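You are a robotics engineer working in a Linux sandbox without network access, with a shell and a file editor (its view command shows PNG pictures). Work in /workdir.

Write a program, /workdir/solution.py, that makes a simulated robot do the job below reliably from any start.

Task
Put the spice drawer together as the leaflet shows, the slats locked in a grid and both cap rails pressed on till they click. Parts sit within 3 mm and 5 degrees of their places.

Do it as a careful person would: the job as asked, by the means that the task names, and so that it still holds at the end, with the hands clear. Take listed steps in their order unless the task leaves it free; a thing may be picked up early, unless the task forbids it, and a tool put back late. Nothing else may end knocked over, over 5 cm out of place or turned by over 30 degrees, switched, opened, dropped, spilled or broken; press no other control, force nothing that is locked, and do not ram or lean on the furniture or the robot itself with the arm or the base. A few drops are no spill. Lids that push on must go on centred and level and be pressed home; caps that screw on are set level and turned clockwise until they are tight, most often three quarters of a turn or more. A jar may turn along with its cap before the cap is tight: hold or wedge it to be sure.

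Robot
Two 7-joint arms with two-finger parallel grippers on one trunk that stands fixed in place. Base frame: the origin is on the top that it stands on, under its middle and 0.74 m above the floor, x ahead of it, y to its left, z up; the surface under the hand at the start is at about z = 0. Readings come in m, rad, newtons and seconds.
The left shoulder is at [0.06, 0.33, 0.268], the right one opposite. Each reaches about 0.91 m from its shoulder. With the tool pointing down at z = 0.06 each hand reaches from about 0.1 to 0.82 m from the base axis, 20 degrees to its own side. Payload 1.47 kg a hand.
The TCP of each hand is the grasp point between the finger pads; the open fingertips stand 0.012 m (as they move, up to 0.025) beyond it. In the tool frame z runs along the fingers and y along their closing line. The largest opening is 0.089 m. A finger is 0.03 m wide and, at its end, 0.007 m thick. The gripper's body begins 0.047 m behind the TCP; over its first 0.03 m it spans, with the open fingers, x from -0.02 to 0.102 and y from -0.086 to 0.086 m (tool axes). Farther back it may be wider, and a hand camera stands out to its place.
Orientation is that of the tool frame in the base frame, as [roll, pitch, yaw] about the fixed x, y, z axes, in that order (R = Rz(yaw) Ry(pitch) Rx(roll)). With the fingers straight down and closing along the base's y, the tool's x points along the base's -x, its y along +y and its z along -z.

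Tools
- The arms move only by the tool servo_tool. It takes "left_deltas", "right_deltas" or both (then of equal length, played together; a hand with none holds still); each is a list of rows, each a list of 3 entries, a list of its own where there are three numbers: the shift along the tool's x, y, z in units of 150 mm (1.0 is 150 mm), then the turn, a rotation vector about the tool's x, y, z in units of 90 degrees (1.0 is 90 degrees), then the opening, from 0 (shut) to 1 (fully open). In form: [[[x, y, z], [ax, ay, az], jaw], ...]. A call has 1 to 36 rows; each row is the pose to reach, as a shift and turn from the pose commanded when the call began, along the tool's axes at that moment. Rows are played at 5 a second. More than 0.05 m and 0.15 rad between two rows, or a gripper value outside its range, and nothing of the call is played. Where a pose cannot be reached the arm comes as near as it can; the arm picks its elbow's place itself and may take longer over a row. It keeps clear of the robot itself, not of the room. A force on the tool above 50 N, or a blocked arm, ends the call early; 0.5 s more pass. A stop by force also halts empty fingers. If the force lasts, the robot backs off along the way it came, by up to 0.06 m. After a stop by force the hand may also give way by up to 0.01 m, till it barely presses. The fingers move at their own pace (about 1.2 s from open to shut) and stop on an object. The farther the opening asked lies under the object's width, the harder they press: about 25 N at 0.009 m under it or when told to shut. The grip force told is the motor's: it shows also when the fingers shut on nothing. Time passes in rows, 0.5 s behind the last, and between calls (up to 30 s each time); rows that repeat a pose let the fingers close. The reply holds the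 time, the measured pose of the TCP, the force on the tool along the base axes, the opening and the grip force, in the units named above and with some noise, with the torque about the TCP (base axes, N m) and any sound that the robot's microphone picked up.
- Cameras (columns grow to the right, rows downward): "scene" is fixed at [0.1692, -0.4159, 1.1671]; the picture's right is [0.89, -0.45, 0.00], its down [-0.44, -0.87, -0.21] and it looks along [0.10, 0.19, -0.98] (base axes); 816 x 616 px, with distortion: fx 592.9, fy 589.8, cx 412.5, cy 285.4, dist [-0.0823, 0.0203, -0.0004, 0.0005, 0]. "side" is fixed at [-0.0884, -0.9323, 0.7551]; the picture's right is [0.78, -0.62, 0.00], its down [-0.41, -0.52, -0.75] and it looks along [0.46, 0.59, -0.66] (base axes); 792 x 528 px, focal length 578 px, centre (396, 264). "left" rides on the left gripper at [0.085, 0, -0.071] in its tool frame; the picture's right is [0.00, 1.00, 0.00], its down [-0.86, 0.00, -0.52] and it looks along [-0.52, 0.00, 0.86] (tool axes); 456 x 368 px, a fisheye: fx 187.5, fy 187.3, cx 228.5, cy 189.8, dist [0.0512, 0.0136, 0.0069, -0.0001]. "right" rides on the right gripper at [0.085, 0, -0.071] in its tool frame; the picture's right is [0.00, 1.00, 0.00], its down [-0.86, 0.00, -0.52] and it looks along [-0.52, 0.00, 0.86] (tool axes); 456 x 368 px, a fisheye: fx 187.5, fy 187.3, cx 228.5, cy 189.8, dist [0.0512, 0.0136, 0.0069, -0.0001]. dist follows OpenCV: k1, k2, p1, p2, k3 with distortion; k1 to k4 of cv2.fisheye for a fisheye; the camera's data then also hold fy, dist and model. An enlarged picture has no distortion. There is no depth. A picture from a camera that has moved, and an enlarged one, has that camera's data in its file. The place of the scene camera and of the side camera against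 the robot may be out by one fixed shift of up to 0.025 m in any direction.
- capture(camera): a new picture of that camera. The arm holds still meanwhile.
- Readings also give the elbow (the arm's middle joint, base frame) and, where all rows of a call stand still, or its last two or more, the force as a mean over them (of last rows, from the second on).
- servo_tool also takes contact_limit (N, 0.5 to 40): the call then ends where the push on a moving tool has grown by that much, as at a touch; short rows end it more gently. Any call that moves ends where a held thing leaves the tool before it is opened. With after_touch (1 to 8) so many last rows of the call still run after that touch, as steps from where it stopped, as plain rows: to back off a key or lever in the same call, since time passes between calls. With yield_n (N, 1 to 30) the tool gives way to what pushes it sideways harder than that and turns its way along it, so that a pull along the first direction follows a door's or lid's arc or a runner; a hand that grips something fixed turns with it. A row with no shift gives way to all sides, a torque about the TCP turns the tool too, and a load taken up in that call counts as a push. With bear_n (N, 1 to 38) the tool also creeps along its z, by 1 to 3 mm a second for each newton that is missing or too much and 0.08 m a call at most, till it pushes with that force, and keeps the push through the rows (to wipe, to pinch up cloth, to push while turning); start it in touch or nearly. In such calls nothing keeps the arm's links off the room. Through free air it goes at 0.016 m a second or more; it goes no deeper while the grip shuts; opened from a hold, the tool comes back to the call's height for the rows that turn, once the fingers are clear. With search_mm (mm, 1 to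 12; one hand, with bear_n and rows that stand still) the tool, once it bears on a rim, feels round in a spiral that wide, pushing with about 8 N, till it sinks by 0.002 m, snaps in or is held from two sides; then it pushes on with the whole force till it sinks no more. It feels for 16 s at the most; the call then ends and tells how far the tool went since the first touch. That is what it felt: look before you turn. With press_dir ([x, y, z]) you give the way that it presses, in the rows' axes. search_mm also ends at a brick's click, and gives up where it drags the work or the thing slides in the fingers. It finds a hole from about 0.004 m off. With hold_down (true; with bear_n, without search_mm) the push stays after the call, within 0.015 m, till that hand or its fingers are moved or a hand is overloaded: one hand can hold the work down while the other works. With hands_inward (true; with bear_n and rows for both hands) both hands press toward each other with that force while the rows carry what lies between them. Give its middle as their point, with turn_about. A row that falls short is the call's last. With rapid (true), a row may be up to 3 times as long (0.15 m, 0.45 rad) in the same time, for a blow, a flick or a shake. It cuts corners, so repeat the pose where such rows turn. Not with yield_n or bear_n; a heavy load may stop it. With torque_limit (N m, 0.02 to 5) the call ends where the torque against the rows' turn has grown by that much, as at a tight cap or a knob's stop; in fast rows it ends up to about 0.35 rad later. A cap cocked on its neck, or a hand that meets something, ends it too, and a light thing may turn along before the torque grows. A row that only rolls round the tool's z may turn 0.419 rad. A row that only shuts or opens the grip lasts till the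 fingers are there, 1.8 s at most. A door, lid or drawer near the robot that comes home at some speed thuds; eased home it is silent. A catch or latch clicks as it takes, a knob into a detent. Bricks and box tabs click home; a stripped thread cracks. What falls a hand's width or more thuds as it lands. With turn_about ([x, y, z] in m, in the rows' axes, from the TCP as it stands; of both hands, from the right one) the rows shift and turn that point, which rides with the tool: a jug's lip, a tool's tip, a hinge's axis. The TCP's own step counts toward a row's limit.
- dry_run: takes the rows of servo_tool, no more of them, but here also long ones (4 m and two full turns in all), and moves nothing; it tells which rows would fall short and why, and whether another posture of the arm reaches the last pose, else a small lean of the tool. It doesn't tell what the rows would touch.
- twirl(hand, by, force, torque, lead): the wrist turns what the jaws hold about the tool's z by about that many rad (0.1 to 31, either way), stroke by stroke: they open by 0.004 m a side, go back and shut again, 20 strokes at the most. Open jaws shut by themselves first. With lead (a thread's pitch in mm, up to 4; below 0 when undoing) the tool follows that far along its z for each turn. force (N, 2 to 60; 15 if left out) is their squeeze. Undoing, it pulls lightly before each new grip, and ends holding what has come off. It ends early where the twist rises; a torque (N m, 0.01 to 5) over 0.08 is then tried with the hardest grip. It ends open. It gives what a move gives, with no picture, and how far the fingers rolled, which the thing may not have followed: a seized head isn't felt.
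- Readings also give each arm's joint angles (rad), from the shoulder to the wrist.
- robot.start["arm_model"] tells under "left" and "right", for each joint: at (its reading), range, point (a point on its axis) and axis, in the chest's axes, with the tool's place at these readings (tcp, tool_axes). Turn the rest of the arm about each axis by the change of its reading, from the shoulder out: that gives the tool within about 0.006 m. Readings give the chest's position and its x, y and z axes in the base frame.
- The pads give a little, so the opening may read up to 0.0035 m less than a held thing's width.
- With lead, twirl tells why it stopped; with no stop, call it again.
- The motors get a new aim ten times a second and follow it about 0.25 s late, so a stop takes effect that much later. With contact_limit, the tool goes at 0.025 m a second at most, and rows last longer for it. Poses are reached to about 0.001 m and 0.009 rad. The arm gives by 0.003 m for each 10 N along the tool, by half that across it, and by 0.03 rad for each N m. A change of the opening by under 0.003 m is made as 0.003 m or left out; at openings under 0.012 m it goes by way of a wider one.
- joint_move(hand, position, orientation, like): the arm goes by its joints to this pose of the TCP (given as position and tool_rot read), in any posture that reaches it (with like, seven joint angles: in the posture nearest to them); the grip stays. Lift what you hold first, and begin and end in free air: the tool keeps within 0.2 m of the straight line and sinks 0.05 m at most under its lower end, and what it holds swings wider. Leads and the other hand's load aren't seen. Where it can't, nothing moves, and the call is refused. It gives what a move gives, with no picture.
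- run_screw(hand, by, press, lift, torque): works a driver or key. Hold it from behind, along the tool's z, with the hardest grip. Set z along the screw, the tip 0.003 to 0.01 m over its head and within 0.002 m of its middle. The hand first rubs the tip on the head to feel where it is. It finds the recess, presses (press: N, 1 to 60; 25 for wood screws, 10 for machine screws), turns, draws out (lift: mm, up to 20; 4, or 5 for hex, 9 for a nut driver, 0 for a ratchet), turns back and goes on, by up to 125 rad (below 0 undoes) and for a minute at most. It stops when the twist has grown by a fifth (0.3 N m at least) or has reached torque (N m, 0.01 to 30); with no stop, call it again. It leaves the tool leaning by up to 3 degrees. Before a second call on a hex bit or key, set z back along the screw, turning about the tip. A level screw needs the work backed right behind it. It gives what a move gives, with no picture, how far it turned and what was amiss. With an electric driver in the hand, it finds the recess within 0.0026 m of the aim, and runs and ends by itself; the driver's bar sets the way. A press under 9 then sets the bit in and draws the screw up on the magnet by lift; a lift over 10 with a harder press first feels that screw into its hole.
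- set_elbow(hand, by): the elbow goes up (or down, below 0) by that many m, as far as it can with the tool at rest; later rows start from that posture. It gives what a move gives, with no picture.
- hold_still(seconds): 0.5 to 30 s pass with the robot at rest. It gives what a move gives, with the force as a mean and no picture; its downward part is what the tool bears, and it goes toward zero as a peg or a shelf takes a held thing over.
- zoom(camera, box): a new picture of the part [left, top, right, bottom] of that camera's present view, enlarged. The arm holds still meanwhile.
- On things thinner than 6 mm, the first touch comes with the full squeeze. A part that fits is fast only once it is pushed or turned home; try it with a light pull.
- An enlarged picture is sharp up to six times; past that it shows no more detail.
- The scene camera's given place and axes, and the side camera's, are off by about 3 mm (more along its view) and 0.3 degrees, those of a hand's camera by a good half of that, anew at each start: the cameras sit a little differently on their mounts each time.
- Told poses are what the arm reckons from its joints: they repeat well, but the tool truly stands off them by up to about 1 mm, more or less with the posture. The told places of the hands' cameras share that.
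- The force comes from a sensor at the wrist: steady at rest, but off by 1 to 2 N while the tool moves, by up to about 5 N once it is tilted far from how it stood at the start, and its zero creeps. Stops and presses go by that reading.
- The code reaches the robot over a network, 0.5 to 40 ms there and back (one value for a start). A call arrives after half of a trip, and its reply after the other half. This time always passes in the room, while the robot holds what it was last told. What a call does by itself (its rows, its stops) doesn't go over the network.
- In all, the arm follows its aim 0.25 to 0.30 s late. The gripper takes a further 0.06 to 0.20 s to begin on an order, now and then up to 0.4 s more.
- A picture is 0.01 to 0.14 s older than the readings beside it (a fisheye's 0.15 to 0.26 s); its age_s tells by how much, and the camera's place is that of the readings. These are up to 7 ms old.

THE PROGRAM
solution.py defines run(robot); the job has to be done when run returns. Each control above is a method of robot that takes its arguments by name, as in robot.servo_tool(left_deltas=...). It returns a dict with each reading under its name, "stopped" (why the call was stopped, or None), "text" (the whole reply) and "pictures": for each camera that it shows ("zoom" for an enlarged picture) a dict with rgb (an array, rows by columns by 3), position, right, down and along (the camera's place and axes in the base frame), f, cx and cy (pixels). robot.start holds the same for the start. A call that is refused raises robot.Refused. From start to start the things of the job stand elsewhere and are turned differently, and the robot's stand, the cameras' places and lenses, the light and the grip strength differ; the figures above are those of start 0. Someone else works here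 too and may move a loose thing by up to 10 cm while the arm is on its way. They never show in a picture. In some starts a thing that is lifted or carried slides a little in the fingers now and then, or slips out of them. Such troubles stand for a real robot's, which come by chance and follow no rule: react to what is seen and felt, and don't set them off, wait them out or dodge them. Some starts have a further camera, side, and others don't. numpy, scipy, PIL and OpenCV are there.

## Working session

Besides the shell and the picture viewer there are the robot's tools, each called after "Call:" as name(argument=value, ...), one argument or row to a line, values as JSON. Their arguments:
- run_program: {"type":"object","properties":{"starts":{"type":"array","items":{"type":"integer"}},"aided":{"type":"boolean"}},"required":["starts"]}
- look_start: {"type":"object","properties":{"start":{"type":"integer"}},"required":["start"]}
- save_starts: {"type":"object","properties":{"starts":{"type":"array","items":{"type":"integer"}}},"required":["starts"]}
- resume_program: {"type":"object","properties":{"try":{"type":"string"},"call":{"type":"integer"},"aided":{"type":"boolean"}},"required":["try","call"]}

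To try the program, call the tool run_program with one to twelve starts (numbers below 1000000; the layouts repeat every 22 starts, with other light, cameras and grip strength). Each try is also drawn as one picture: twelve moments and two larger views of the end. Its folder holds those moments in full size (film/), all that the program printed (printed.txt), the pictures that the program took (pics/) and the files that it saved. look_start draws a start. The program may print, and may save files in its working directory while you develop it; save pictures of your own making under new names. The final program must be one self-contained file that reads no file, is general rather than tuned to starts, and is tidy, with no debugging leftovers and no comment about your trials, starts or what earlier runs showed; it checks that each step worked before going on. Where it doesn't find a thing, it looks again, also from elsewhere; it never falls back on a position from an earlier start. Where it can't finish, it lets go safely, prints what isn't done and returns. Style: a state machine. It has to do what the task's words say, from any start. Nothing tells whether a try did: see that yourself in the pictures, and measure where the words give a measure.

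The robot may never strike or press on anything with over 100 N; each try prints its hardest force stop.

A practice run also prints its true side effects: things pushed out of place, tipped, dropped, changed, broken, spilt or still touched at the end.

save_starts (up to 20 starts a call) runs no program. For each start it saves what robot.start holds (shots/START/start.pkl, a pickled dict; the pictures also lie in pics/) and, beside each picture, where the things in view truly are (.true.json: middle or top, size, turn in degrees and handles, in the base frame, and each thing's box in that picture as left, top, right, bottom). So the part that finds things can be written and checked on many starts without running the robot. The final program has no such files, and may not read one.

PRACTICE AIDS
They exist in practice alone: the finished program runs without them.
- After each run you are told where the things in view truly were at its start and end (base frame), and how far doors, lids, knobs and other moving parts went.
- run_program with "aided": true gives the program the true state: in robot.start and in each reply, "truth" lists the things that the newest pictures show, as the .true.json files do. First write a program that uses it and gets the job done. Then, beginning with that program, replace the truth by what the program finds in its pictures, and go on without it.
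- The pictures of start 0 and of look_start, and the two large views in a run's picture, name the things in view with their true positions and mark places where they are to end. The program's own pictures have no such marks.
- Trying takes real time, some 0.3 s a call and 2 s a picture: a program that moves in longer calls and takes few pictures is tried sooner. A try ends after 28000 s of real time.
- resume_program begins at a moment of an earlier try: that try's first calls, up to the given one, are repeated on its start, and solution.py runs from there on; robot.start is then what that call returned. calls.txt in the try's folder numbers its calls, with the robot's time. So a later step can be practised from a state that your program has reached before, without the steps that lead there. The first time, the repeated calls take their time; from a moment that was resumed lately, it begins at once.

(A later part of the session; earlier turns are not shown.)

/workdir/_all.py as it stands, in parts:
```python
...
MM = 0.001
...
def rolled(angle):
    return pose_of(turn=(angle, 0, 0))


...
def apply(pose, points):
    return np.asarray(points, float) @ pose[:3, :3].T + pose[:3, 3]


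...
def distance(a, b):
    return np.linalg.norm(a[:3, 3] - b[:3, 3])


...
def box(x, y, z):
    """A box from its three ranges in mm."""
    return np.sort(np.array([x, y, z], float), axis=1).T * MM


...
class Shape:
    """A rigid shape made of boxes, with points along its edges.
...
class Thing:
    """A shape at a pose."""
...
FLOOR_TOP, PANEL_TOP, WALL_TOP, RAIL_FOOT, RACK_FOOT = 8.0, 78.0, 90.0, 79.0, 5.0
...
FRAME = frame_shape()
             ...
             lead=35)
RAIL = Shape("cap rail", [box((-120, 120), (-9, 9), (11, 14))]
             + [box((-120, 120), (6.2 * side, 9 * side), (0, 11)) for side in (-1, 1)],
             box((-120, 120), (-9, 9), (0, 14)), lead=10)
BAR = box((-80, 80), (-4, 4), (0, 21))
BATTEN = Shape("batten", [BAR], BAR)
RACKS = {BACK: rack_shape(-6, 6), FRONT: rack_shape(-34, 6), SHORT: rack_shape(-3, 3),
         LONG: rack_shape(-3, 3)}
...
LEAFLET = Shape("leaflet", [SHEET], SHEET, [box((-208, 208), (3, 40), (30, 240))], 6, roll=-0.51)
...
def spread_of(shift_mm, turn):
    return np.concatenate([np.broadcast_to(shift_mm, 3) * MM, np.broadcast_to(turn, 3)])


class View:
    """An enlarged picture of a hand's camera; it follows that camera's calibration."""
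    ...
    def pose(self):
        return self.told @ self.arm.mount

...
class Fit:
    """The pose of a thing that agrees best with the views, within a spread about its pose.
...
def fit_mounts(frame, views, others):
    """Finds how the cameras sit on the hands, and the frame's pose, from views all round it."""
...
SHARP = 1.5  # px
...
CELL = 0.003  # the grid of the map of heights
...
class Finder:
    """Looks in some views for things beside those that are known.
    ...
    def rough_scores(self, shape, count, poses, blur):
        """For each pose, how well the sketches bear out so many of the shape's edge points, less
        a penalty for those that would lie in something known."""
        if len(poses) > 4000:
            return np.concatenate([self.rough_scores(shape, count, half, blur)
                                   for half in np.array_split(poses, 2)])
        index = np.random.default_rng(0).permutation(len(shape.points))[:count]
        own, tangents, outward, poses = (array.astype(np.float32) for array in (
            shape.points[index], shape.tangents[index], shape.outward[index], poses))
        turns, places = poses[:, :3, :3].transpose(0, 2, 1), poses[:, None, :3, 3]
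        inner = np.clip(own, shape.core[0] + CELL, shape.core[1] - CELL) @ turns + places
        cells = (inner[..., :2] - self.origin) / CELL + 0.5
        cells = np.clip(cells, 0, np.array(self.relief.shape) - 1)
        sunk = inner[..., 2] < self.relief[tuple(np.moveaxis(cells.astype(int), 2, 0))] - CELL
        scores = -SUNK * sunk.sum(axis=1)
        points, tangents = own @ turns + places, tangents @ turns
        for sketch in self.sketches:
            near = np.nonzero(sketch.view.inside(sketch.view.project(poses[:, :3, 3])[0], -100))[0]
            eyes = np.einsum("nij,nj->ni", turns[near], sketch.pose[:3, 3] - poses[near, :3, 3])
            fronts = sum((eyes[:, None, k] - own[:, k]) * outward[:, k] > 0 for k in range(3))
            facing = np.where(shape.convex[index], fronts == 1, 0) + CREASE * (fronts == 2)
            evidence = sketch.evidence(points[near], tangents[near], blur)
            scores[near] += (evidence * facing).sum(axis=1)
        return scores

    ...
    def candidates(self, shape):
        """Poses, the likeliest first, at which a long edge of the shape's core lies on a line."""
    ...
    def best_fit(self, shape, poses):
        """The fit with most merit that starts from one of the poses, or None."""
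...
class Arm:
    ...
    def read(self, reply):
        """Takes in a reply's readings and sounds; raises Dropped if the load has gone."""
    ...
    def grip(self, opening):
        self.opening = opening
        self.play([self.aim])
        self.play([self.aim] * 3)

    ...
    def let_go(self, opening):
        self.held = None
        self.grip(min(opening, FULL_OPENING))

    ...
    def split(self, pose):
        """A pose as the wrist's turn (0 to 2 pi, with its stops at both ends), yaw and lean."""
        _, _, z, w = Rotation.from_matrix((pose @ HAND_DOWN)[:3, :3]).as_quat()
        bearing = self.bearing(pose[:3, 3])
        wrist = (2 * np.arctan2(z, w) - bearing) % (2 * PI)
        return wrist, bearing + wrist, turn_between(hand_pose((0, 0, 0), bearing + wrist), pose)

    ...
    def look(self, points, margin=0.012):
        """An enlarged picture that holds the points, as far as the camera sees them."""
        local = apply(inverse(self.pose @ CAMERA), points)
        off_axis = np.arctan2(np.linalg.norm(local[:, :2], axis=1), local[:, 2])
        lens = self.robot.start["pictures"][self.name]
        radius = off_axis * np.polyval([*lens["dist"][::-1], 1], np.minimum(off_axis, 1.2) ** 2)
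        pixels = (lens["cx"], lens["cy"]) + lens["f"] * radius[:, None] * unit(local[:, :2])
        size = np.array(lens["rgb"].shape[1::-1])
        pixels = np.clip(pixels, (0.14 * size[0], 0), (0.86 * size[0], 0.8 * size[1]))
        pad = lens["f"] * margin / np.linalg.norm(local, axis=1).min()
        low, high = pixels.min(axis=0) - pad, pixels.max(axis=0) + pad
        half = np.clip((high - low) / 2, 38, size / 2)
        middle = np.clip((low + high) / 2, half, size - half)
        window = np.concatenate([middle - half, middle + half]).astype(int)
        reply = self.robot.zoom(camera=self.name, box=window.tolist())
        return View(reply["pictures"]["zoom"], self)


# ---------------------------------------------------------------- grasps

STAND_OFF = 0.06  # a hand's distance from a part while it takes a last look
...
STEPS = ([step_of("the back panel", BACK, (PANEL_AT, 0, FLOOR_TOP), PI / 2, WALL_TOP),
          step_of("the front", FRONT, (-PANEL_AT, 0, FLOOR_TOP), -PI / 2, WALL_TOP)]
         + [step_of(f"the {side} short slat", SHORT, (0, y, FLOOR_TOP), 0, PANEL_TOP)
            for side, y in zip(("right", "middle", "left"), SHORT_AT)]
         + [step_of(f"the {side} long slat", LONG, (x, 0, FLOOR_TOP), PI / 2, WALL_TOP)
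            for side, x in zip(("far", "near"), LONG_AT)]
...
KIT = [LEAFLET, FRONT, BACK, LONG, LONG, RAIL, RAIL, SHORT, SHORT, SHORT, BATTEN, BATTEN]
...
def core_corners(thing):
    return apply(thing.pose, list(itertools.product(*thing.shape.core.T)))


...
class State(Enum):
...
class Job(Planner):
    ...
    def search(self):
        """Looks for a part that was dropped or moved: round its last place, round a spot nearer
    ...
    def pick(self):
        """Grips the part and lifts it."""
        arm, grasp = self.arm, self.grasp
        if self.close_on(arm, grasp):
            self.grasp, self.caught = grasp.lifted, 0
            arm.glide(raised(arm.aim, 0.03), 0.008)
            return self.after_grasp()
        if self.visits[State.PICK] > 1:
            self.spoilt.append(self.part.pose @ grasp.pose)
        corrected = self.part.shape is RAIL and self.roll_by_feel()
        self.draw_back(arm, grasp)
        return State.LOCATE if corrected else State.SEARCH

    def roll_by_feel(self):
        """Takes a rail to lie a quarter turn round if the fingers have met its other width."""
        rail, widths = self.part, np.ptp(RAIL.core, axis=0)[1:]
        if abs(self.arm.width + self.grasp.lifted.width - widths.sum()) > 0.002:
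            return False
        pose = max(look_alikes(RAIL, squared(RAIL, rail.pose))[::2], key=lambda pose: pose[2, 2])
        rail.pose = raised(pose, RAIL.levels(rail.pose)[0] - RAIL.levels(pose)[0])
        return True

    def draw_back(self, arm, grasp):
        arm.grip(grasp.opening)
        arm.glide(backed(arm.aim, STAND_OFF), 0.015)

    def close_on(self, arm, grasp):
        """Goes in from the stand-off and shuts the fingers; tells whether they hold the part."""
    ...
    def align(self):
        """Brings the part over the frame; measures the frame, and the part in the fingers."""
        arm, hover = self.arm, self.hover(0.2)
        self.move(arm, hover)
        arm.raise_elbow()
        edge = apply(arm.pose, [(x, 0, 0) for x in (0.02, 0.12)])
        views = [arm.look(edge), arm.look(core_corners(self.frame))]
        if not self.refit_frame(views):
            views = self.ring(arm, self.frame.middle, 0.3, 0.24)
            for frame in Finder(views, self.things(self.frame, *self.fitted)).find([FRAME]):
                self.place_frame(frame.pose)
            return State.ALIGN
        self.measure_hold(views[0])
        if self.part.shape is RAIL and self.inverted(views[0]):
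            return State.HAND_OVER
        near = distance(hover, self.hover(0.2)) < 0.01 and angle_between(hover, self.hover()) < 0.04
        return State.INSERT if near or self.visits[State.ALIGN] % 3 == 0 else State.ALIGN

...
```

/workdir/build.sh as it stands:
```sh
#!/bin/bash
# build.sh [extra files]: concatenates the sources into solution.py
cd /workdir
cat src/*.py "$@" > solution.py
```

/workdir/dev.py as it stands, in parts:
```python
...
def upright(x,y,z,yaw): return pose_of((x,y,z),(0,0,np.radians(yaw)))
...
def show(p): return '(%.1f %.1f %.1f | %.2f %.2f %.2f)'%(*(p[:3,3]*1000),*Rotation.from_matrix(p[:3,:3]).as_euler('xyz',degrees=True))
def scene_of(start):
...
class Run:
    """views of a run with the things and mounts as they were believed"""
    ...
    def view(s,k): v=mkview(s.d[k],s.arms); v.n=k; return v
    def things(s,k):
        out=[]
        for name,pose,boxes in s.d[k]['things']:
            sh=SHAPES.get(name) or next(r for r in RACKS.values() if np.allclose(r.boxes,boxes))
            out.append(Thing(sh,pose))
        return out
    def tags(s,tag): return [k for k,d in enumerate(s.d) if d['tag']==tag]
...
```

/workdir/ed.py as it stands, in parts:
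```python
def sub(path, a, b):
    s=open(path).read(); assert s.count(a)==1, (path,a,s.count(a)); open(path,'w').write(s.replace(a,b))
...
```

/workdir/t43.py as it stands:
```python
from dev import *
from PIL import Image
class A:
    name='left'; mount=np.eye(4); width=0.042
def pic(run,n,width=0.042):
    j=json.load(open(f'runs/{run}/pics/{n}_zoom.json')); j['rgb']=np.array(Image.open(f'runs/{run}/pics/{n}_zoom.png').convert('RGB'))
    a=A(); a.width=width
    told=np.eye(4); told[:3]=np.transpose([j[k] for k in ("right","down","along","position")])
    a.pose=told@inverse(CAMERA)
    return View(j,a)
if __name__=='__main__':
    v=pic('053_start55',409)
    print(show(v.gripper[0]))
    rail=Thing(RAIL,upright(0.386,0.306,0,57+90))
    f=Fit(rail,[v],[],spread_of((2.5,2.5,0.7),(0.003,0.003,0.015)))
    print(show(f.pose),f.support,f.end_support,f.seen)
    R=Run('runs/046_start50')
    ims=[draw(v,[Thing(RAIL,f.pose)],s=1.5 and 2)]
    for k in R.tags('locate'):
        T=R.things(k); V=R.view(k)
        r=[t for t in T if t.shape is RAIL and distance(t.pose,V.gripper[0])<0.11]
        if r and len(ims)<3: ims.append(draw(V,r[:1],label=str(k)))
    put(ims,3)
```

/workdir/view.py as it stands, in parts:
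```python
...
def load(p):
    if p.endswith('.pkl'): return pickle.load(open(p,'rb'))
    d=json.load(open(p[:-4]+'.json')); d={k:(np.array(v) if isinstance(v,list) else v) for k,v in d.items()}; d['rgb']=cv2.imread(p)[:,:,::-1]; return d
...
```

```bash
cd /workdir && cat ed.py && sed -n 60,222p src/a_geometry.py
```

```text
def sub(path, a, b):
    s=open(path).read(); assert s.count(a)==1, (path,a,s.count(a)); open(path,'w').write(s.replace(a,b))
def between(path, a, b, new):
    s=open(path).read(); i=s.index(a); j=s.index(b,i) if b else len(s); open(path,'w').write(s[:i]+new+s[j:])
G='src/g_job.py'; A='src/e_arm.py'; D='src/d_search.py'; V='src/c_vision.py'; GEO='src/a_geometry.py'; SH='src/b_shapes.py'; GR='src/f_grasps.py'
    """The rotation vector, in a's axes, that turns pose a into pose b."""
    return Rotation.from_matrix(a[:3, :3].T @ b[:3, :3]).as_rotvec()


def angle_between(a, b):
    return np.linalg.norm(turn_between(a, b))


def distance(a, b):
    return np.linalg.norm(a[:3, 3] - b[:3, 3])


def blend(a, b, share):
    pose = a @ pose_of(turn=share * turn_between(a, b))
    pose[:3, 3] += share * (b[:3, 3] - a[:3, 3])
    return pose


def heading(pose):
    return np.arctan2(pose[1, 0], pose[0, 0])


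def cant(pose):
    """How far a pose is rolled, about its x, from lying squarely on one of its four sides."""
    return (np.arctan2(pose[2, 1], pose[2, 2]) + PI / 4) % (PI / 2) - PI / 4


def levelled(pose):
    return pose_of(pose[:3, 3], (0, 0, heading(pose)))


def unit(vectors):
    return vectors / np.maximum(np.linalg.norm(vectors, axis=-1, keepdims=True), 1e-12)


def box(x, y, z):
    """A box from its three ranges in mm."""
    return np.sort(np.array([x, y, z], float), axis=1).T * MM


class Solid:
    """Boxes placed in the base frame: their middles, axes (as columns) and half sizes."""

    def __init__(self, *placed):
        middles, axes, halves = [np.zeros((0, 3))], [np.zeros((0, 3, 3))], [np.zeros((0, 3))]
        for pose, boxes in placed:
            middles.append(apply(pose, boxes.mean(axis=1)))
            axes.append(np.broadcast_to(pose[:3, :3], (len(boxes), 3, 3)))
            halves.append((boxes[:, 1] - boxes[:, 0]) / 2)
        self.middles, self.axes, self.halves = map(np.concatenate, (middles, axes, halves))

    @property
    def farthest(self):
        """How far it reaches along the base's x."""
        return (self.middles[:, 0] + (np.abs(self.axes[:, 0]) * self.halves).sum(axis=1)).max()

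    def first_hit(self, origin, rays):
        """For each ray, the multiple of it at which it enters the solid, and that face's number."""
        towards = self.middles - origin
        clear = (towards ** 2).sum(axis=1) - (self.halves ** 2).sum(axis=1)
        cone = np.where(clear > 0, np.sqrt(abs(clear)), -np.inf)
        ray, hit = np.nonzero(unit(rays) @ towards.T > cone)
        way = (rays @ self.axes)[hit, ray].T + 1e-12
        centre = np.einsum("ni,nij->jn", towards, self.axes)[:, hit] / way
        span = self.halves.T[:, hit] / np.abs(way)
        enter, leave = (centre - span).max(axis=0), (centre + span).min(axis=0)
        order = np.nonzero((enter < leave) & (leave > 0))[0]
        order = order[np.argsort(-enter[order])]
        nearest, faces = np.full(len(rays), np.inf), np.full(len(rays), -1)
        nearest[ray[order]] = enter[order]
        faces[ray[order]] = 3 * hit[order] + (centre - span)[:, order].argmax(axis=0)
        return nearest, faces

    def gap(self, other):
        """The least gap to another solid by separating axes; below zero where they overlap."""
        between = other.middles[None] - self.middles[:, None]
        reach = np.linalg.norm(self.halves, axis=1)[:, None] + np.linalg.norm(other.halves, axis=1)
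        i, j = np.nonzero(np.linalg.norm(between, axis=2) < reach + 0.05)
        if len(i) == 0:
            return 0.05
        a, b = self.axes[i].transpose(0, 2, 1), other.axes[j].transpose(0, 2, 1)
        normals = np.concatenate([a, b, np.cross(a[:, :, None], b[:, None]).reshape(-1, 9, 3)], 1)
        usable = np.linalg.norm(normals, axis=2) > 1e-3
        normals = unit(normals)
        gaps = (np.abs(normals @ between[i, j, :, None])
                - np.abs(normals @ self.axes[i]) @ self.halves[i, :, None]
                - np.abs(normals @ other.axes[j]) @ other.halves[j, :, None])[..., 0]
        return min(0.05, np.where(usable, gaps, -np.inf).max(axis=1).min())


def solid_of(things, *more):
    return Solid(*[thing.placed for thing in things], *more)


class Shape:
    """A rigid shape made of boxes, with points along its edges.

    x runs along its length, z up from its foot. core is the box whose long edges anchor a
    search; bulk holds boxes that take room but show no useful edges. It is gripped by its core
    or its other handles: from its top best lead mm from the middle, from other sides best aside
    mm from it, which leaves room for a second hand. roll is its lean when it stands.
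    """

    def __init__(self, name, boxes, core, bulk=(), spacing=4, roll=0.0, lead=0, aside=70,
                 handles=()):
        self.name, self.core, self.roll = name, core, roll
        self.lead, self.aside, self.handles = lead * MM, aside * MM, [core, *handles]
        self.body, self.boxes = np.array(boxes), np.array([*boxes, *bulk])
        self.low, self.high = self.boxes[:, 0].min(axis=0), self.boxes[:, 1].max(axis=0)
        self.middle = (self.low + self.high) / 2
        self.sided = bool(abs(self.boxes[:, :, 1].sum()) > MM)
        self.corners = np.array([corner for low, high in self.boxes
                                 for corner in itertools.product(*zip(low, high))])
        found = [self._edge(low, high, axis, sides, spacing * MM)
                 for low, high in boxes for axis in range(3)
                 for sides in itertools.product((-1, 1), repeat=2)]
        self.points, self.tangents, self.outward, self.convex = map(np.concatenate, zip(*found))

    def levels(self, pose):
        """The heights of its lowest and its highest point at a pose."""
        heights = apply(pose, self.corners)[:, 2]
        return heights.min(), heights.max()

    def _edge(self, low, high, axis, sides, spacing):
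        """Points on one edge of a box, where the shape as a whole has a corner."""
        length = high[axis] - low[axis]
        count = max(2, round(length / spacing)) if length > 3.5 * MM else 0
        across = np.delete(np.eye(3), axis, axis=0)
        points = np.tile(np.where(np.array(sides) @ across > 0, high, low), (count, 1))
        points[:, axis] = low[axis] + length * (np.arange(count) + 0.5) / max(count, 1)
        quadrants = np.array([(1, 1), (1, -1), (-1, 1), (-1, -1)]) @ across
        probes = (points[:, None] + 0.2 * MM * quadrants)[:, :, None]
        filled = ((probes > self.boxes[:, 0]) & (probes < self.boxes[:, 1])).all(axis=3).any(axis=2)
        outward = np.sign(-(filled @ quadrants))
        keep = filled.sum(axis=1) % 2 == 1
        return (points[keep], np.tile(np.eye(3)[axis], (keep.sum(), 1)), outward[keep],
                filled.sum(axis=1)[keep] == 1)


class Thing:
    """A shape at a pose."""

    def __init__(self, shape, pose):
        self.shape, self.pose = shape, pose

    @property
    def middle(self):
        return apply(self.pose, self.shape.middle)

    @property
    def placed(self):
        return self.pose, self.shape.boxes


class Obstacle(NamedTuple):
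    """Boxes that take room and hide things, but that are not looked for."""
    pose: np.ndarray
    boxes: np.ndarray
    shape = None

    @property
    def placed(self):
        return self.pose, self.boxes
```

```bash
cd /workdir && cat > t44.py <<'E'
from dev import *
def variant(p,l): return Shape("cap rail", [box((-p, p), (-9, 9), (11, 14))]+[box((-l, l), (6.2 * side, 9 * side), (0, 11)) for side in (-1, 1)], box((-120, 120), (-9, 9), (0, 14)), lead=10)
V={k:variant(*k) for k in ((120,120),(119,119),(118.3,118.3),(118.3,120),(118.3,119))}
import collections
res=collections.defaultdict(list)
for run in sorted(glob.glob('runs/04[2678]_*')+glob.glob('runs/05[012]_*')):
    try: R=Run(run)
    except Exception: continue
    L=open(run+'/log.txt').read()
    for tag in ('locate','inspect','verify'):
      for k in R.tags(tag)[-8:]:
        T=R.things(k); v=R.view(k)
        r=sorted([t for t in T if t.shape is RAIL and distance(t.pose,v.gripper[0])<0.2],key=lambda t:distance(t.pose,v.gripper[0]))[:1]
        if r:
            p=r[0].pose; kind=('up' if p[2,2]>0.95 else 'down' if p[2,2]<-0.95 else 'side' if abs(p[2,2])<0.2 else 'other')
            if len(res[tag,kind])>25: continue
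            fs=[Fit(Thing(sh,p),[v],[t for t in T if t is not r[0]],spread_of((2.5,1.5,1),0.006)) for sh in V.values()]
            if fs[0].support>0.6: res[tag,kind].append([f.end_support for f in fs])
    del R
print(list(V))
for k,v in sorted(res.items()):
    if v: print(k,len(v),np.mean(v,axis=0).round(2))
E
python t44.py
```

```text
[(120, 120), (119, 119), (118.3, 118.3), (118.3, 120), (118.3, 119)]
('locate', 'other') 2 [0.14 0.13 0.14 0.13 0.13]
('locate', 'side') 7 [0.51 0.53 0.53 0.49 0.53]
('locate', 'up') 26 [0.64 0.72 0.79 0.77 0.79]
('verify', 'side') 3 [0.53 0.44 0.41 0.51 0.44]
('verify', 'up') 26 [0.81 0.82 0.63 0.55 0.62]
```

```bash
cd /workdir && python - <<'E'
from ed import *
sub(SH,'''RAIL = Shape("cap rail", [box((-120, 120), (-9, 9), (11, 14))]
             + [box((-120, 120), (6.2 * side, 9 * side), (0, 11)) for side in (-1, 1)],
             box((-120, 120), (-9, 9), (0, 14)), lead=10)''','''RAIL = Shape("cap rail", [box((-119, 119), (-9, 9), (11, 14))]
             + [box((-119, 119), (6.2 * side, 9 * side), (0, 11)) for side in (-1, 1)],
             box((-119, 119), (-9, 9), (0, 14)), lead=10)''')
sub(A,'''        return View(reply["pictures"]["zoom"], self)
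''','''        return View(reply["pictures"]["zoom"], self)

    def look_at_load(self):
        return self.look(apply(self.pose, [(x, 0, 0) for x in (0.02, 0.12)]))
''')
sub(G,'''        edge = apply(arm.pose, [(x, 0, 0) for x in (0.02, 0.12)])
        views = [arm.look(edge), arm.look(core_corners(self.frame))]
''','''        views = [arm.look_at_load(), arm.look(core_corners(self.frame))]
''')
sub(G,'''        if self.close_on(arm, grasp):
            self.grasp, self.caught''','''        if self.close_on(arm, grasp) and not self.slid_away():
            self.grasp, self.caught''')
sub(G,'''    def roll_by_feel(self):''','''    def slid_away(self):
        """Whether a rail, which no rack holds, has been moved lengthwise since the last look."""
        if self.part.shape is not RAIL or self.visits[State.PICK] > 1:
            return False
        fit = Fit(self.part, [self.arm.look_at_load()], self.things(self.part),
                  spread_of((2.5, 1, 1), 0.01))
        return fit.match.crosswise.any() and not fit.good

    def roll_by_feel(self):''')
sub(G,'''    def draw_back(self, arm, grasp):
        arm.grip(grasp.opening)''','''    def draw_back(self, arm, grasp):
        arm.let_go(grasp.opening)''')
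E
cat > t45.py <<'E'
from t43 import *
def known55():
    T=[Thing(FRAME,upright(0.315,-0.18,0,0))]
    for s in STEPS[:8]: T.append(Thing(s.shape,T[0].pose@s.seat))
    T+=[t for t in scene_of(11) if t.shape is BATTEN or t.shape in RACKS.values()]
    T.append(Thing(LEAFLET,upright(0.53,-0.236,0,-88)@rolled(-0.51)))
    return T
if __name__=='__main__':
    T=known55()
    for ns in (range(539,552,2),range(565,578,2),range(586,599,2),range(607,620,2)):
        views=[pic('053_start55',n,0.089) for n in ns]
        for v in views: v.arm=views[0].arm
        if ns[0]==539:
            f=Fit(T[0],views,T[1:],spread_of((1.5,1.5,0.02),(1e-4,1e-4,0.006))); print('frame',show(f.pose),f.support)
        t=time.time(); seat=T[0].pose@STEPS[8].seat
        F=Finder(views,list(T),seat); r=F.best_fit(RAIL,[seat,*F.candidates(RAIL)])
        print(ns[0],r and (show(r.pose),round(r.support,2),round(r.end_support,2)),time.time()-t)
E
python t45.py
```

```text
frame (314.5 -182.4 0.0 | -0.00 -0.00 -0.41) 0.31376507660073555
539 ('(500.1 -171.7 7.1 | 69.93 0.26 91.75)', np.float64(0.48), np.float64(0.34)) 27.367806673049927
565 ('(312.1 -39.9 81.4 | 0.28 0.56 -0.17)', np.float64(0.65), np.float64(0.34)) 35.68818998336792
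586 ('(367.2 95.9 17.7 | -105.21 0.35 90.11)', np.float64(0.5), np.float64(0.35)) 31.056732654571533
607 ('(314.1 -39.8 81.6 | 0.06 0.64 -0.19)', np.float64(0.67), np.float64(0.3)) 29.820136308670044
```

```bash
cd /workdir && python - <<'E'
import re
s=open('t45.py').read()
s=s.replace('''    T=known55()
''','''    T=known55()
    allz=sorted(f.split('/')[-1][:3] for f in glob.glob('runs/053_start55/pics/*_zoom.png'))
    cal=[pic('053_start55',n,0.089) for n in allz[14:22]]
    for k,v in enumerate(cal): v.arm=cal[4*(k//4)].arm
    fr=Thing(FRAME,T[0].pose.copy()); fit_mounts(fr,cal,[]); left=cal[4].arm; print(show(left.mount),show(fr.pose))
''').replace('v.arm=views[0].arm','v.arm=left')
open('t45.py','w').write(s)
E
python t45.py
```

```text
(-0.5 0.4 -1.9 | 0.07 0.06 0.15) (314.3 -180.4 0.0 | 0.00 0.00 0.05)
frame (316.0 -179.3 -0.0 | 0.00 -0.00 0.71) 0.32553409655564103
539 None 31.828519582748413
565 ('(384.6 -41.7 80.0 | 0.11 0.19 -0.20)', np.float64(0.83), np.float64(0.73)) 15.497232913970947
586 ('(265.1 98.3 16.5 | -77.15 4.55 91.13)', np.float64(0.48), np.float64(0.41)) 35.559340715408325
607 ('(311.2 -41.5 80.4 | 0.12 0.26 -0.12)', np.float64(0.69), np.float64(0.33)) 23.225934982299805
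```

```bash
cd /workdir && python - <<'E'
from ed import *
sub(D,'''        sunk = inner[..., 2] < self.relief[tuple(np.moveaxis(cells.astype(int), 2, 0))] - CELL
''','''        astride = (WALL_TOP - RAIL_FOOT) * MM * (shape is RAIL) * (poses[:, 2, 2:3] > 0.99)
        relief = self.relief[tuple(np.moveaxis(cells.astype(int), 2, 0))]
        sunk = inner[..., 2] + astride < relief - CELL
''')
sub(D,'''        a penalty for those that would lie in something known."""''','''        a penalty for those that would lie in something known; a rail may sit astride of it."""''')
E
python t45.py
```

```text
(-0.5 0.4 -1.9 | 0.07 0.06 0.15) (314.3 -180.4 0.0 | 0.00 0.00 0.05)
frame (316.0 -179.3 -0.0 | 0.00 -0.00 0.71) 0.32553409655564103
539 ('(393.4 -43.3 77.8 | 1.77 0.61 -0.52)', np.float64(0.65), np.float64(0.39)) 31.077399730682373
565 ('(266.8 107.0 12.1 | -94.84 0.77 90.01)', np.float64(0.48), np.float64(0.4)) 33.87975454330444
586 ('(384.3 -41.7 80.1 | 0.10 0.05 -0.12)', np.float64(0.85), np.float64(0.75)) 14.28801965713501
607 ('(384.3 -41.7 80.2 | 0.02 0.12 -0.15)', np.float64(0.85), np.float64(0.72)) 15.853550910949707
```

```bash
cd /workdir && python - <<'E'
s=open('t45.py').read()
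s=s.replace('v.arm=left','v.arm=cal[0].arm if ns[0]==539 else left')
s=s.replace("r=F.best_fit(RAIL,[seat,*F.candidates(RAIL)])","C=F.candidates(RAIL); r=F.best_fit(RAIL,[seat,*C]); print('   true',F.rough_scores(RAIL,200,upright(0.3843,-0.0417,0.080,0)[None],SHARP),'cands',F.rough_scores(RAIL,200,C,SHARP).round(),[show(c) for c in C[:4]])")
open('t45.py','w').write(s)
E
python t45.py
```

```text
(-0.5 0.4 -1.9 | 0.07 0.06 0.15) (314.3 -180.4 0.0 | 0.00 0.00 0.05)
frame (315.2 -181.8 0.0 | -0.00 0.00 -0.26) 0.37550791816284557
   true [16.7678] cands [322. 315. 311. 291. 276. 268. 267.] ['(498.8 -197.0 3.7 | -73.14 -0.75 -88.68)', '(498.6 -200.1 4.4 | -75.05 0.03 -88.65)', '(497.0 -175.5 5.7 | -73.10 -0.59 -88.66)', '(499.9 -245.2 4.9 | -73.01 -0.79 -89.04)']
539 ('(386.0 -42.8 79.3 | 3.17 0.49 -0.18)', np.float64(0.73), np.float64(0.6)) 17.604395866394043
   true [70.5133] cands [218. 214. 210. 209. 208. 198. 188. 181. 181. 177. 157. 140.] ['(299.0 97.6 7.3 | -104.03 -0.43 -90.44)', '(397.3 98.6 22.2 | -86.83 -4.86 -91.07)', '(299.7 97.8 10.5 | -104.61 -2.55 -90.02)', '(396.4 99.4 31.4 | -87.40 -11.76 -92.54)']
565 ('(266.8 107.0 12.1 | -94.84 0.77 90.01)', np.float64(0.48), np.float64(0.4)) 24.959721088409424
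   true [64.6322] cands [260. 254. 241. 230. 211. 206. 162. 155. 152. 151. 149. 148.] ['(300.3 97.9 13.1 | -103.67 2.71 -90.71)', '(299.5 97.2 8.2 | -103.41 1.03 -90.60)', '(300.5 94.8 19.6 | -104.53 6.00 -90.58)', '(357.2 98.7 8.5 | -118.20 -0.51 89.93)']
586 ('(384.3 -41.7 80.1 | 0.10 0.05 -0.12)', np.float64(0.85), np.float64(0.75)) 20.163203477859497
   true [72.7748] cands [211. 203. 202. 201. 199. 198. 196. 192. 175. 174. 173. 165.] ['(356.9 94.0 7.7 | -116.32 -0.17 90.38)', '(356.4 96.3 10.1 | -117.97 -0.62 90.15)', '(257.5 105.5 16.9 | -100.83 2.29 90.27)', '(300.0 89.7 12.3 | -98.87 1.26 -89.81)']
607 ('(384.3 -41.7 80.2 | 0.02 0.12 -0.15)', np.float64(0.85), np.float64(0.72)) 19.553186655044556
```

```bash
cd /workdir && cat > t46.py <<'E'
from dev import *
import re
shapes=[FRAME,*KIT,*RACKS.values()]
def things_of(S): return [Thing(next(s for s in shapes if s.name==n and (n!='rack' or np.allclose(s.boxes,b))),p) for n,p,b in S['things']]
for run in sorted(sum((glob.glob(f'runs/{p}*') for p in sys.argv[1:]),[])):
    L=open(run+'/log.txt').read().splitlines(); S=pickle.load(open(run+'/states.pkl','rb')); R=Run(run)
    heads=[i for i,l in enumerate(L) if re.match('[A-Z]',l)]; n=0
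    for k,s in enumerate(S[:-1]):
        if s['state']!='SEARCH' or s['done']<7: continue
        m=re.search(r' v(\d+)-(\d+) ',' '.join(L[heads[k]:heads[k+1]]))
        if not m or int(m.group(2))-int(m.group(1))>8: continue
        n+=1
        if n>4: break
        views=[R.view(n) for n in range(int(m.group(1)),int(m.group(2))+1)]
        T=things_of(S[k+1]); part=T[S[k+1]['part']]; known=[t for t in T if t is not part]
        seat=T[0].pose@STEPS[s['done']].seat; trail=S[k+1]['source']
        t=time.time(); F=Finder(views,known,trail[-1]); r=F.best_fit(RAIL,[seat,*trail,*F.candidates(RAIL)])
        print(run[5:],heads[k]+1,'was',S[k+1]['state'],show(part.pose),'now',r and (show(r.pose),'%.2f %.2f'%(r.support,r.end_support)),'%.0f'%(time.time()-t),flush=True)
E
(python t46.py 052_start18 052_start13 > /tmp/o1.txt &) ; python t46.py 052_start19 052_start21 046_start50; sleep 20; cat /tmp/o1.txt
```

```text
046_start50 435 was LOCATE (346.2 -345.1 12.6 | 90.00 0.36 0.45) now ('(345.3 -346.6 11.2 | 79.63 0.19 0.43)', '0.74 0.62') 41
046_start50 489 was LOCATE (344.3 146.4 26.9 | -0.00 0.06 -55.43) now ('(344.4 144.7 25.2 | -8.12 0.19 -55.40)', '0.60 0.39') 36
046_start50 556 was LOCATE (348.7 127.5 32.0 | 90.00 0.08 115.73) now ('(360.3 132.2 31.6 | 80.03 0.19 -64.26)', '0.73 0.67') 37
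052_start19 256 was LOCATE (329.9 -1.6 11.7 | -81.77 1.00 -179.91) now ('(330.3 -1.7 12.4 | -81.14 0.90 -179.94)', '0.70 0.73') 41
052_start19 284 was SEARCH (369.3 -1.6 11.7 | -81.77 1.00 -179.91) now ('(373.9 -17.4 18.0 | -142.78 -1.77 0.19)', '0.62 0.56') 46
052_start19 356 was LOCATE (371.6 -21.3 22.7 | 0.01 10.42 0.18) now ('(375.1 -18.9 12.5 | 56.05 1.30 179.85)', '0.64 0.52') 38
052_start19 447 was VERIFY (316.1 -24.4 89.9 | 90.00 -1.23 0.26) now None 42
052_start21 159 was LOCATE (337.8 -12.1 1.7 | 0.01 -0.69 -179.70) now ('(337.9 -13.3 1.8 | 6.14 -0.37 -179.72)', '0.91 0.82') 19
052_start21 184 was LOCATE (376.6 -12.4 1.4 | 0.01 -0.20 -179.88) now ('(376.9 -13.5 1.4 | 5.79 -0.51 -179.94)', '0.84 0.64') 16
052_start13 297 was LOCATE (331.2 -8.3 18.0 | -179.99 1.12 179.71) now ('(321.3 -14.9 9.9 | 93.70 -0.86 179.49)', '0.79 0.72') 47
052_start13 377 was LOCATE (370.1 -2.6 10.3 | -81.80 0.63 179.88) now ('(368.6 -0.7 9.9 | 96.67 -0.01 -0.17)', '0.73 0.67') 28
052_start18 151 was VERIFY (314.6 -35.5 75.8 | 0.00 -0.00 -0.30) now None 55
052_start18 215 was LOCATE (313.9 -35.7 80.8 | -90.00 -0.01 -0.06) now None 51
052_start18 267 was LOCATE (314.0 -35.7 81.2 | 90.00 -0.09 179.89) now None 50
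052_start18 316 was LOCATE (314.5 -35.7 81.3 | 90.00 -0.14 179.92) now None 50
```

```bash
cd /workdir && awk 'length>100' src/*.py; ./build.sh tail_dev.py
```

```text
(no output)
```

Call:
run_program(
  starts=[55,57,43,19],
)

```text
start 55: the program ran to its end; ended at 763 s after 416 calls; force stops 0; side effects: none; picture: runs/054_start55/film.png
truly, at the start (base frame, m): drawer back panel middle [0.33, 0.025, 0.04], turned -180.0 degrees; spice drawer front middle [0.33, -0.499, 0.055], turned 0.0 degrees; short divider slat middle [0.33, 0.078, 0.032], turned 0.0 degrees; short divider slat middle [0.33, 0.126, 0.032], turned 0.0 degrees; short divider slat middle [0.33, 0.174, 0.032], turned 0.0 degrees; long divider slat middle [0.33, -0.385, 0.032], turned 0.0 degrees; long divider slat middle [0.33, -0.433, 0.032], turned 0.0 degrees; cap rail middle [0.386, 0.306, 0.007], turned 57.0 degrees; cap rail middle [0.326, -0.658, 0.007], turned -112.0 degrees; drawer frame middle [0.315, -0.18, 0.046], turned -90.0 degrees; drawer leaflet middle [0.596, -0.234, 0.133], turned -88.0 degrees
truly, at the end (base frame, m): drawer back panel middle [0.42, -0.18, 0.043], turned 90.0 degrees; spice drawer front middle [0.189, -0.181, 0.058], turned -90.0 degrees; short divider slat middle [0.315, -0.247, 0.035], turned 0.0 degrees; short divider slat middle [0.315, -0.18, 0.035], turned 0.0 degrees; short divider slat middle [0.315, -0.113, 0.035], turned 0.0 degrees; long divider slat middle [0.348, -0.18, 0.035], turned 90.0 degrees; long divider slat middle [0.282, -0.18, 0.035], turned 90.0 degrees; cap rail middle [0.315, -0.042, 0.086], turned 90.0 degrees; cap rail middle [0.315, -0.318, 0.086], turned -90.0 degrees
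The drawer is assembled.
extra {'align': 1, 'insert': 1} t=764 cpu=91

start 57: the program ran to its end; ended at 780 s after 426 calls; force stops 0; side effects: none; picture: runs/054_start57/film.png
truly, at the start (base frame, m): drawer back panel middle [0.33, 0.025, 0.04], turned -180.0 degrees; spice drawer front middle [0.33, -0.499, 0.055], turned 0.0 degrees; short divider slat middle [0.33, 0.078, 0.032], turned 0.0 degrees; short divider slat middle [0.33, 0.126, 0.032], turned 0.0 degrees; short divider slat middle [0.33, 0.174, 0.032], turned 0.0 degrees; long divider slat middle [0.33, -0.385, 0.032], turned 0.0 degrees; long divider slat middle [0.33, -0.433, 0.032], turned 0.0 degrees; cap rail middle [0.35, 0.251, 0.007], turned -95.0 degrees; cap rail middle [0.385, -0.622, 0.007], turned -83.0 degrees; drawer leaflet middle [0.599, -0.097, 0.133], turned -84.0 degrees; drawer frame middle [0.315, -0.18, 0.046], turned -90.0 degrees
truly, at the end (base frame, m): drawer back panel middle [0.419, -0.181, 0.043], turned 90.0 degrees; spice drawer front middle [0.189, -0.179, 0.058], turned -90.0 degrees; short divider slat middle [0.315, -0.247, 0.035], turned 0.0 degrees; short divider slat middle [0.315, -0.18, 0.035], turned 0.0 degrees; short divider slat middle [0.315, -0.113, 0.035], turned 0.0 degrees; long divider slat middle [0.349, -0.18, 0.035], turned 90.0 degrees; long divider slat middle [0.281, -0.18, 0.035], turned 90.0 degrees; cap rail middle [0.315, -0.042, 0.086], turned -90.0 degrees; cap rail middle [0.315, -0.318, 0.086], turned 90.0 degrees
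The drawer is assembled.
extra {'locate': 1, 'pick': 1, 'restage': 1} t=780 cpu=111

start 43: the program ran to its end; ended at 906 s after 470 calls; force stops 0; side effects: none; picture: runs/054_start43/film.png
truly, at the start (base frame, m): drawer back panel middle [0.33, 0.025, 0.04], turned -180.0 degrees; spice drawer front middle [0.33, -0.499, 0.055], turned 0.0 degrees; short divider slat middle [0.33, 0.078, 0.032], turned 0.0 degrees; short divider slat middle [0.33, 0.126, 0.032], turned 0.0 degrees; short divider slat middle [0.33, 0.174, 0.032], turned 0.0 degrees; long divider slat middle [0.33, -0.385, 0.032], turned 0.0 degrees; long divider slat middle [0.33, -0.433, 0.032], turned 0.0 degrees; cap rail middle [0.363, 0.26, 0.007], turned -105.0 degrees; cap rail middle [0.416, -0.572, 0.007], turned 85.0 degrees; drawer leaflet middle [0.608, -0.187, 0.133], turned -87.0 degrees; drawer frame middle [0.315, -0.18, 0.046], turned -90.0 degrees
truly, at the end (base frame, m): drawer back panel middle [0.42, -0.181, 0.043], turned 90.0 degrees; spice drawer front middle [0.189, -0.179, 0.058], turned -90.0 degrees; short divider slat middle [0.316, -0.247, 0.035], turned 0.0 degrees; short divider slat middle [0.315, -0.18, 0.035], turned 0.0 degrees; short divider slat middle [0.315, -0.113, 0.035], turned 0.0 degrees; long divider slat middle [0.349, -0.18, 0.035], turned 90.0 degrees; long divider slat middle [0.282, -0.18, 0.035], turned 90.0 degrees; cap rail middle [0.315, -0.042, 0.086], turned -90.0 degrees; cap rail middle [0.315, -0.318, 0.086], turned 90.0 degrees
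The drawer is assembled.
extra {'locate': 2, 'pick': 2, 'align': 1, 'DROPPED': 2, 'search': 2} t=906 cpu=144

start 19: the program ran to its end; ended at 1013 s after 446 calls; force stops 0; side effects: none; picture: runs/054_start19/film.png
truly, at the start (base frame, m): drawer back panel middle [0.33, 0.025, 0.04], turned 180.0 degrees; spice drawer front middle [0.33, -0.499, 0.055], turned 0.0 degrees; short divider slat middle [0.33, 0.078, 0.032], turned 0.0 degrees; short divider slat middle [0.33, 0.126, 0.032], turned 0.0 degrees; short divider slat middle [0.33, 0.174, 0.032], turned 0.0 degrees; long divider slat middle [0.33, -0.385, 0.032], turned 0.0 degrees; long divider slat middle [0.33, -0.433, 0.032], turned 0.0 degrees; cap rail middle [0.345, 0.309, 0.007], turned -128.0 degrees; cap rail middle [0.415, -0.616, 0.007], turned -58.0 degrees; drawer leaflet middle [0.597, -0.149, 0.133], turned -85.0 degrees; drawer frame middle [0.315, -0.18, 0.046], turned -90.0 degrees
truly, at the end (base frame, m): drawer back panel middle [0.419, -0.181, 0.043], turned 90.0 degrees; spice drawer front middle [0.188, -0.181, 0.058], turned -90.0 degrees; short divider slat middle [0.33, 0.078, 0.032], turned 0.0 degrees; short divider slat middle [0.33, 0.126, 0.032], turned 0.0 degrees; short divider slat middle [0.33, 0.174, 0.032], turned 0.0 degrees; long divider slat middle [0.33, -0.385, 0.032], turned 0.0 degrees; long divider slat middle [0.584, 0.204, 0.027], turned 45.0 degrees; cap rail middle [0.345, 0.309, 0.007], turned -128.0 degrees; cap rail middle [0.415, -0.616, 0.007], turned -58.0 degrees
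Not done: the right short slat, the middle short slat, the left short slat, the far long slat, the near long slat, the right cap rail, the left cap rail
extra {'survey': 2, 'identify': 2, 'choose': -7, 'locate': -2, 'pick': -3, 'align': 5, 'insert': 5, 'verify': -7, 'hand_over': 3, 'restage': 3, 'search': 1} t=1013 cpu=276
```

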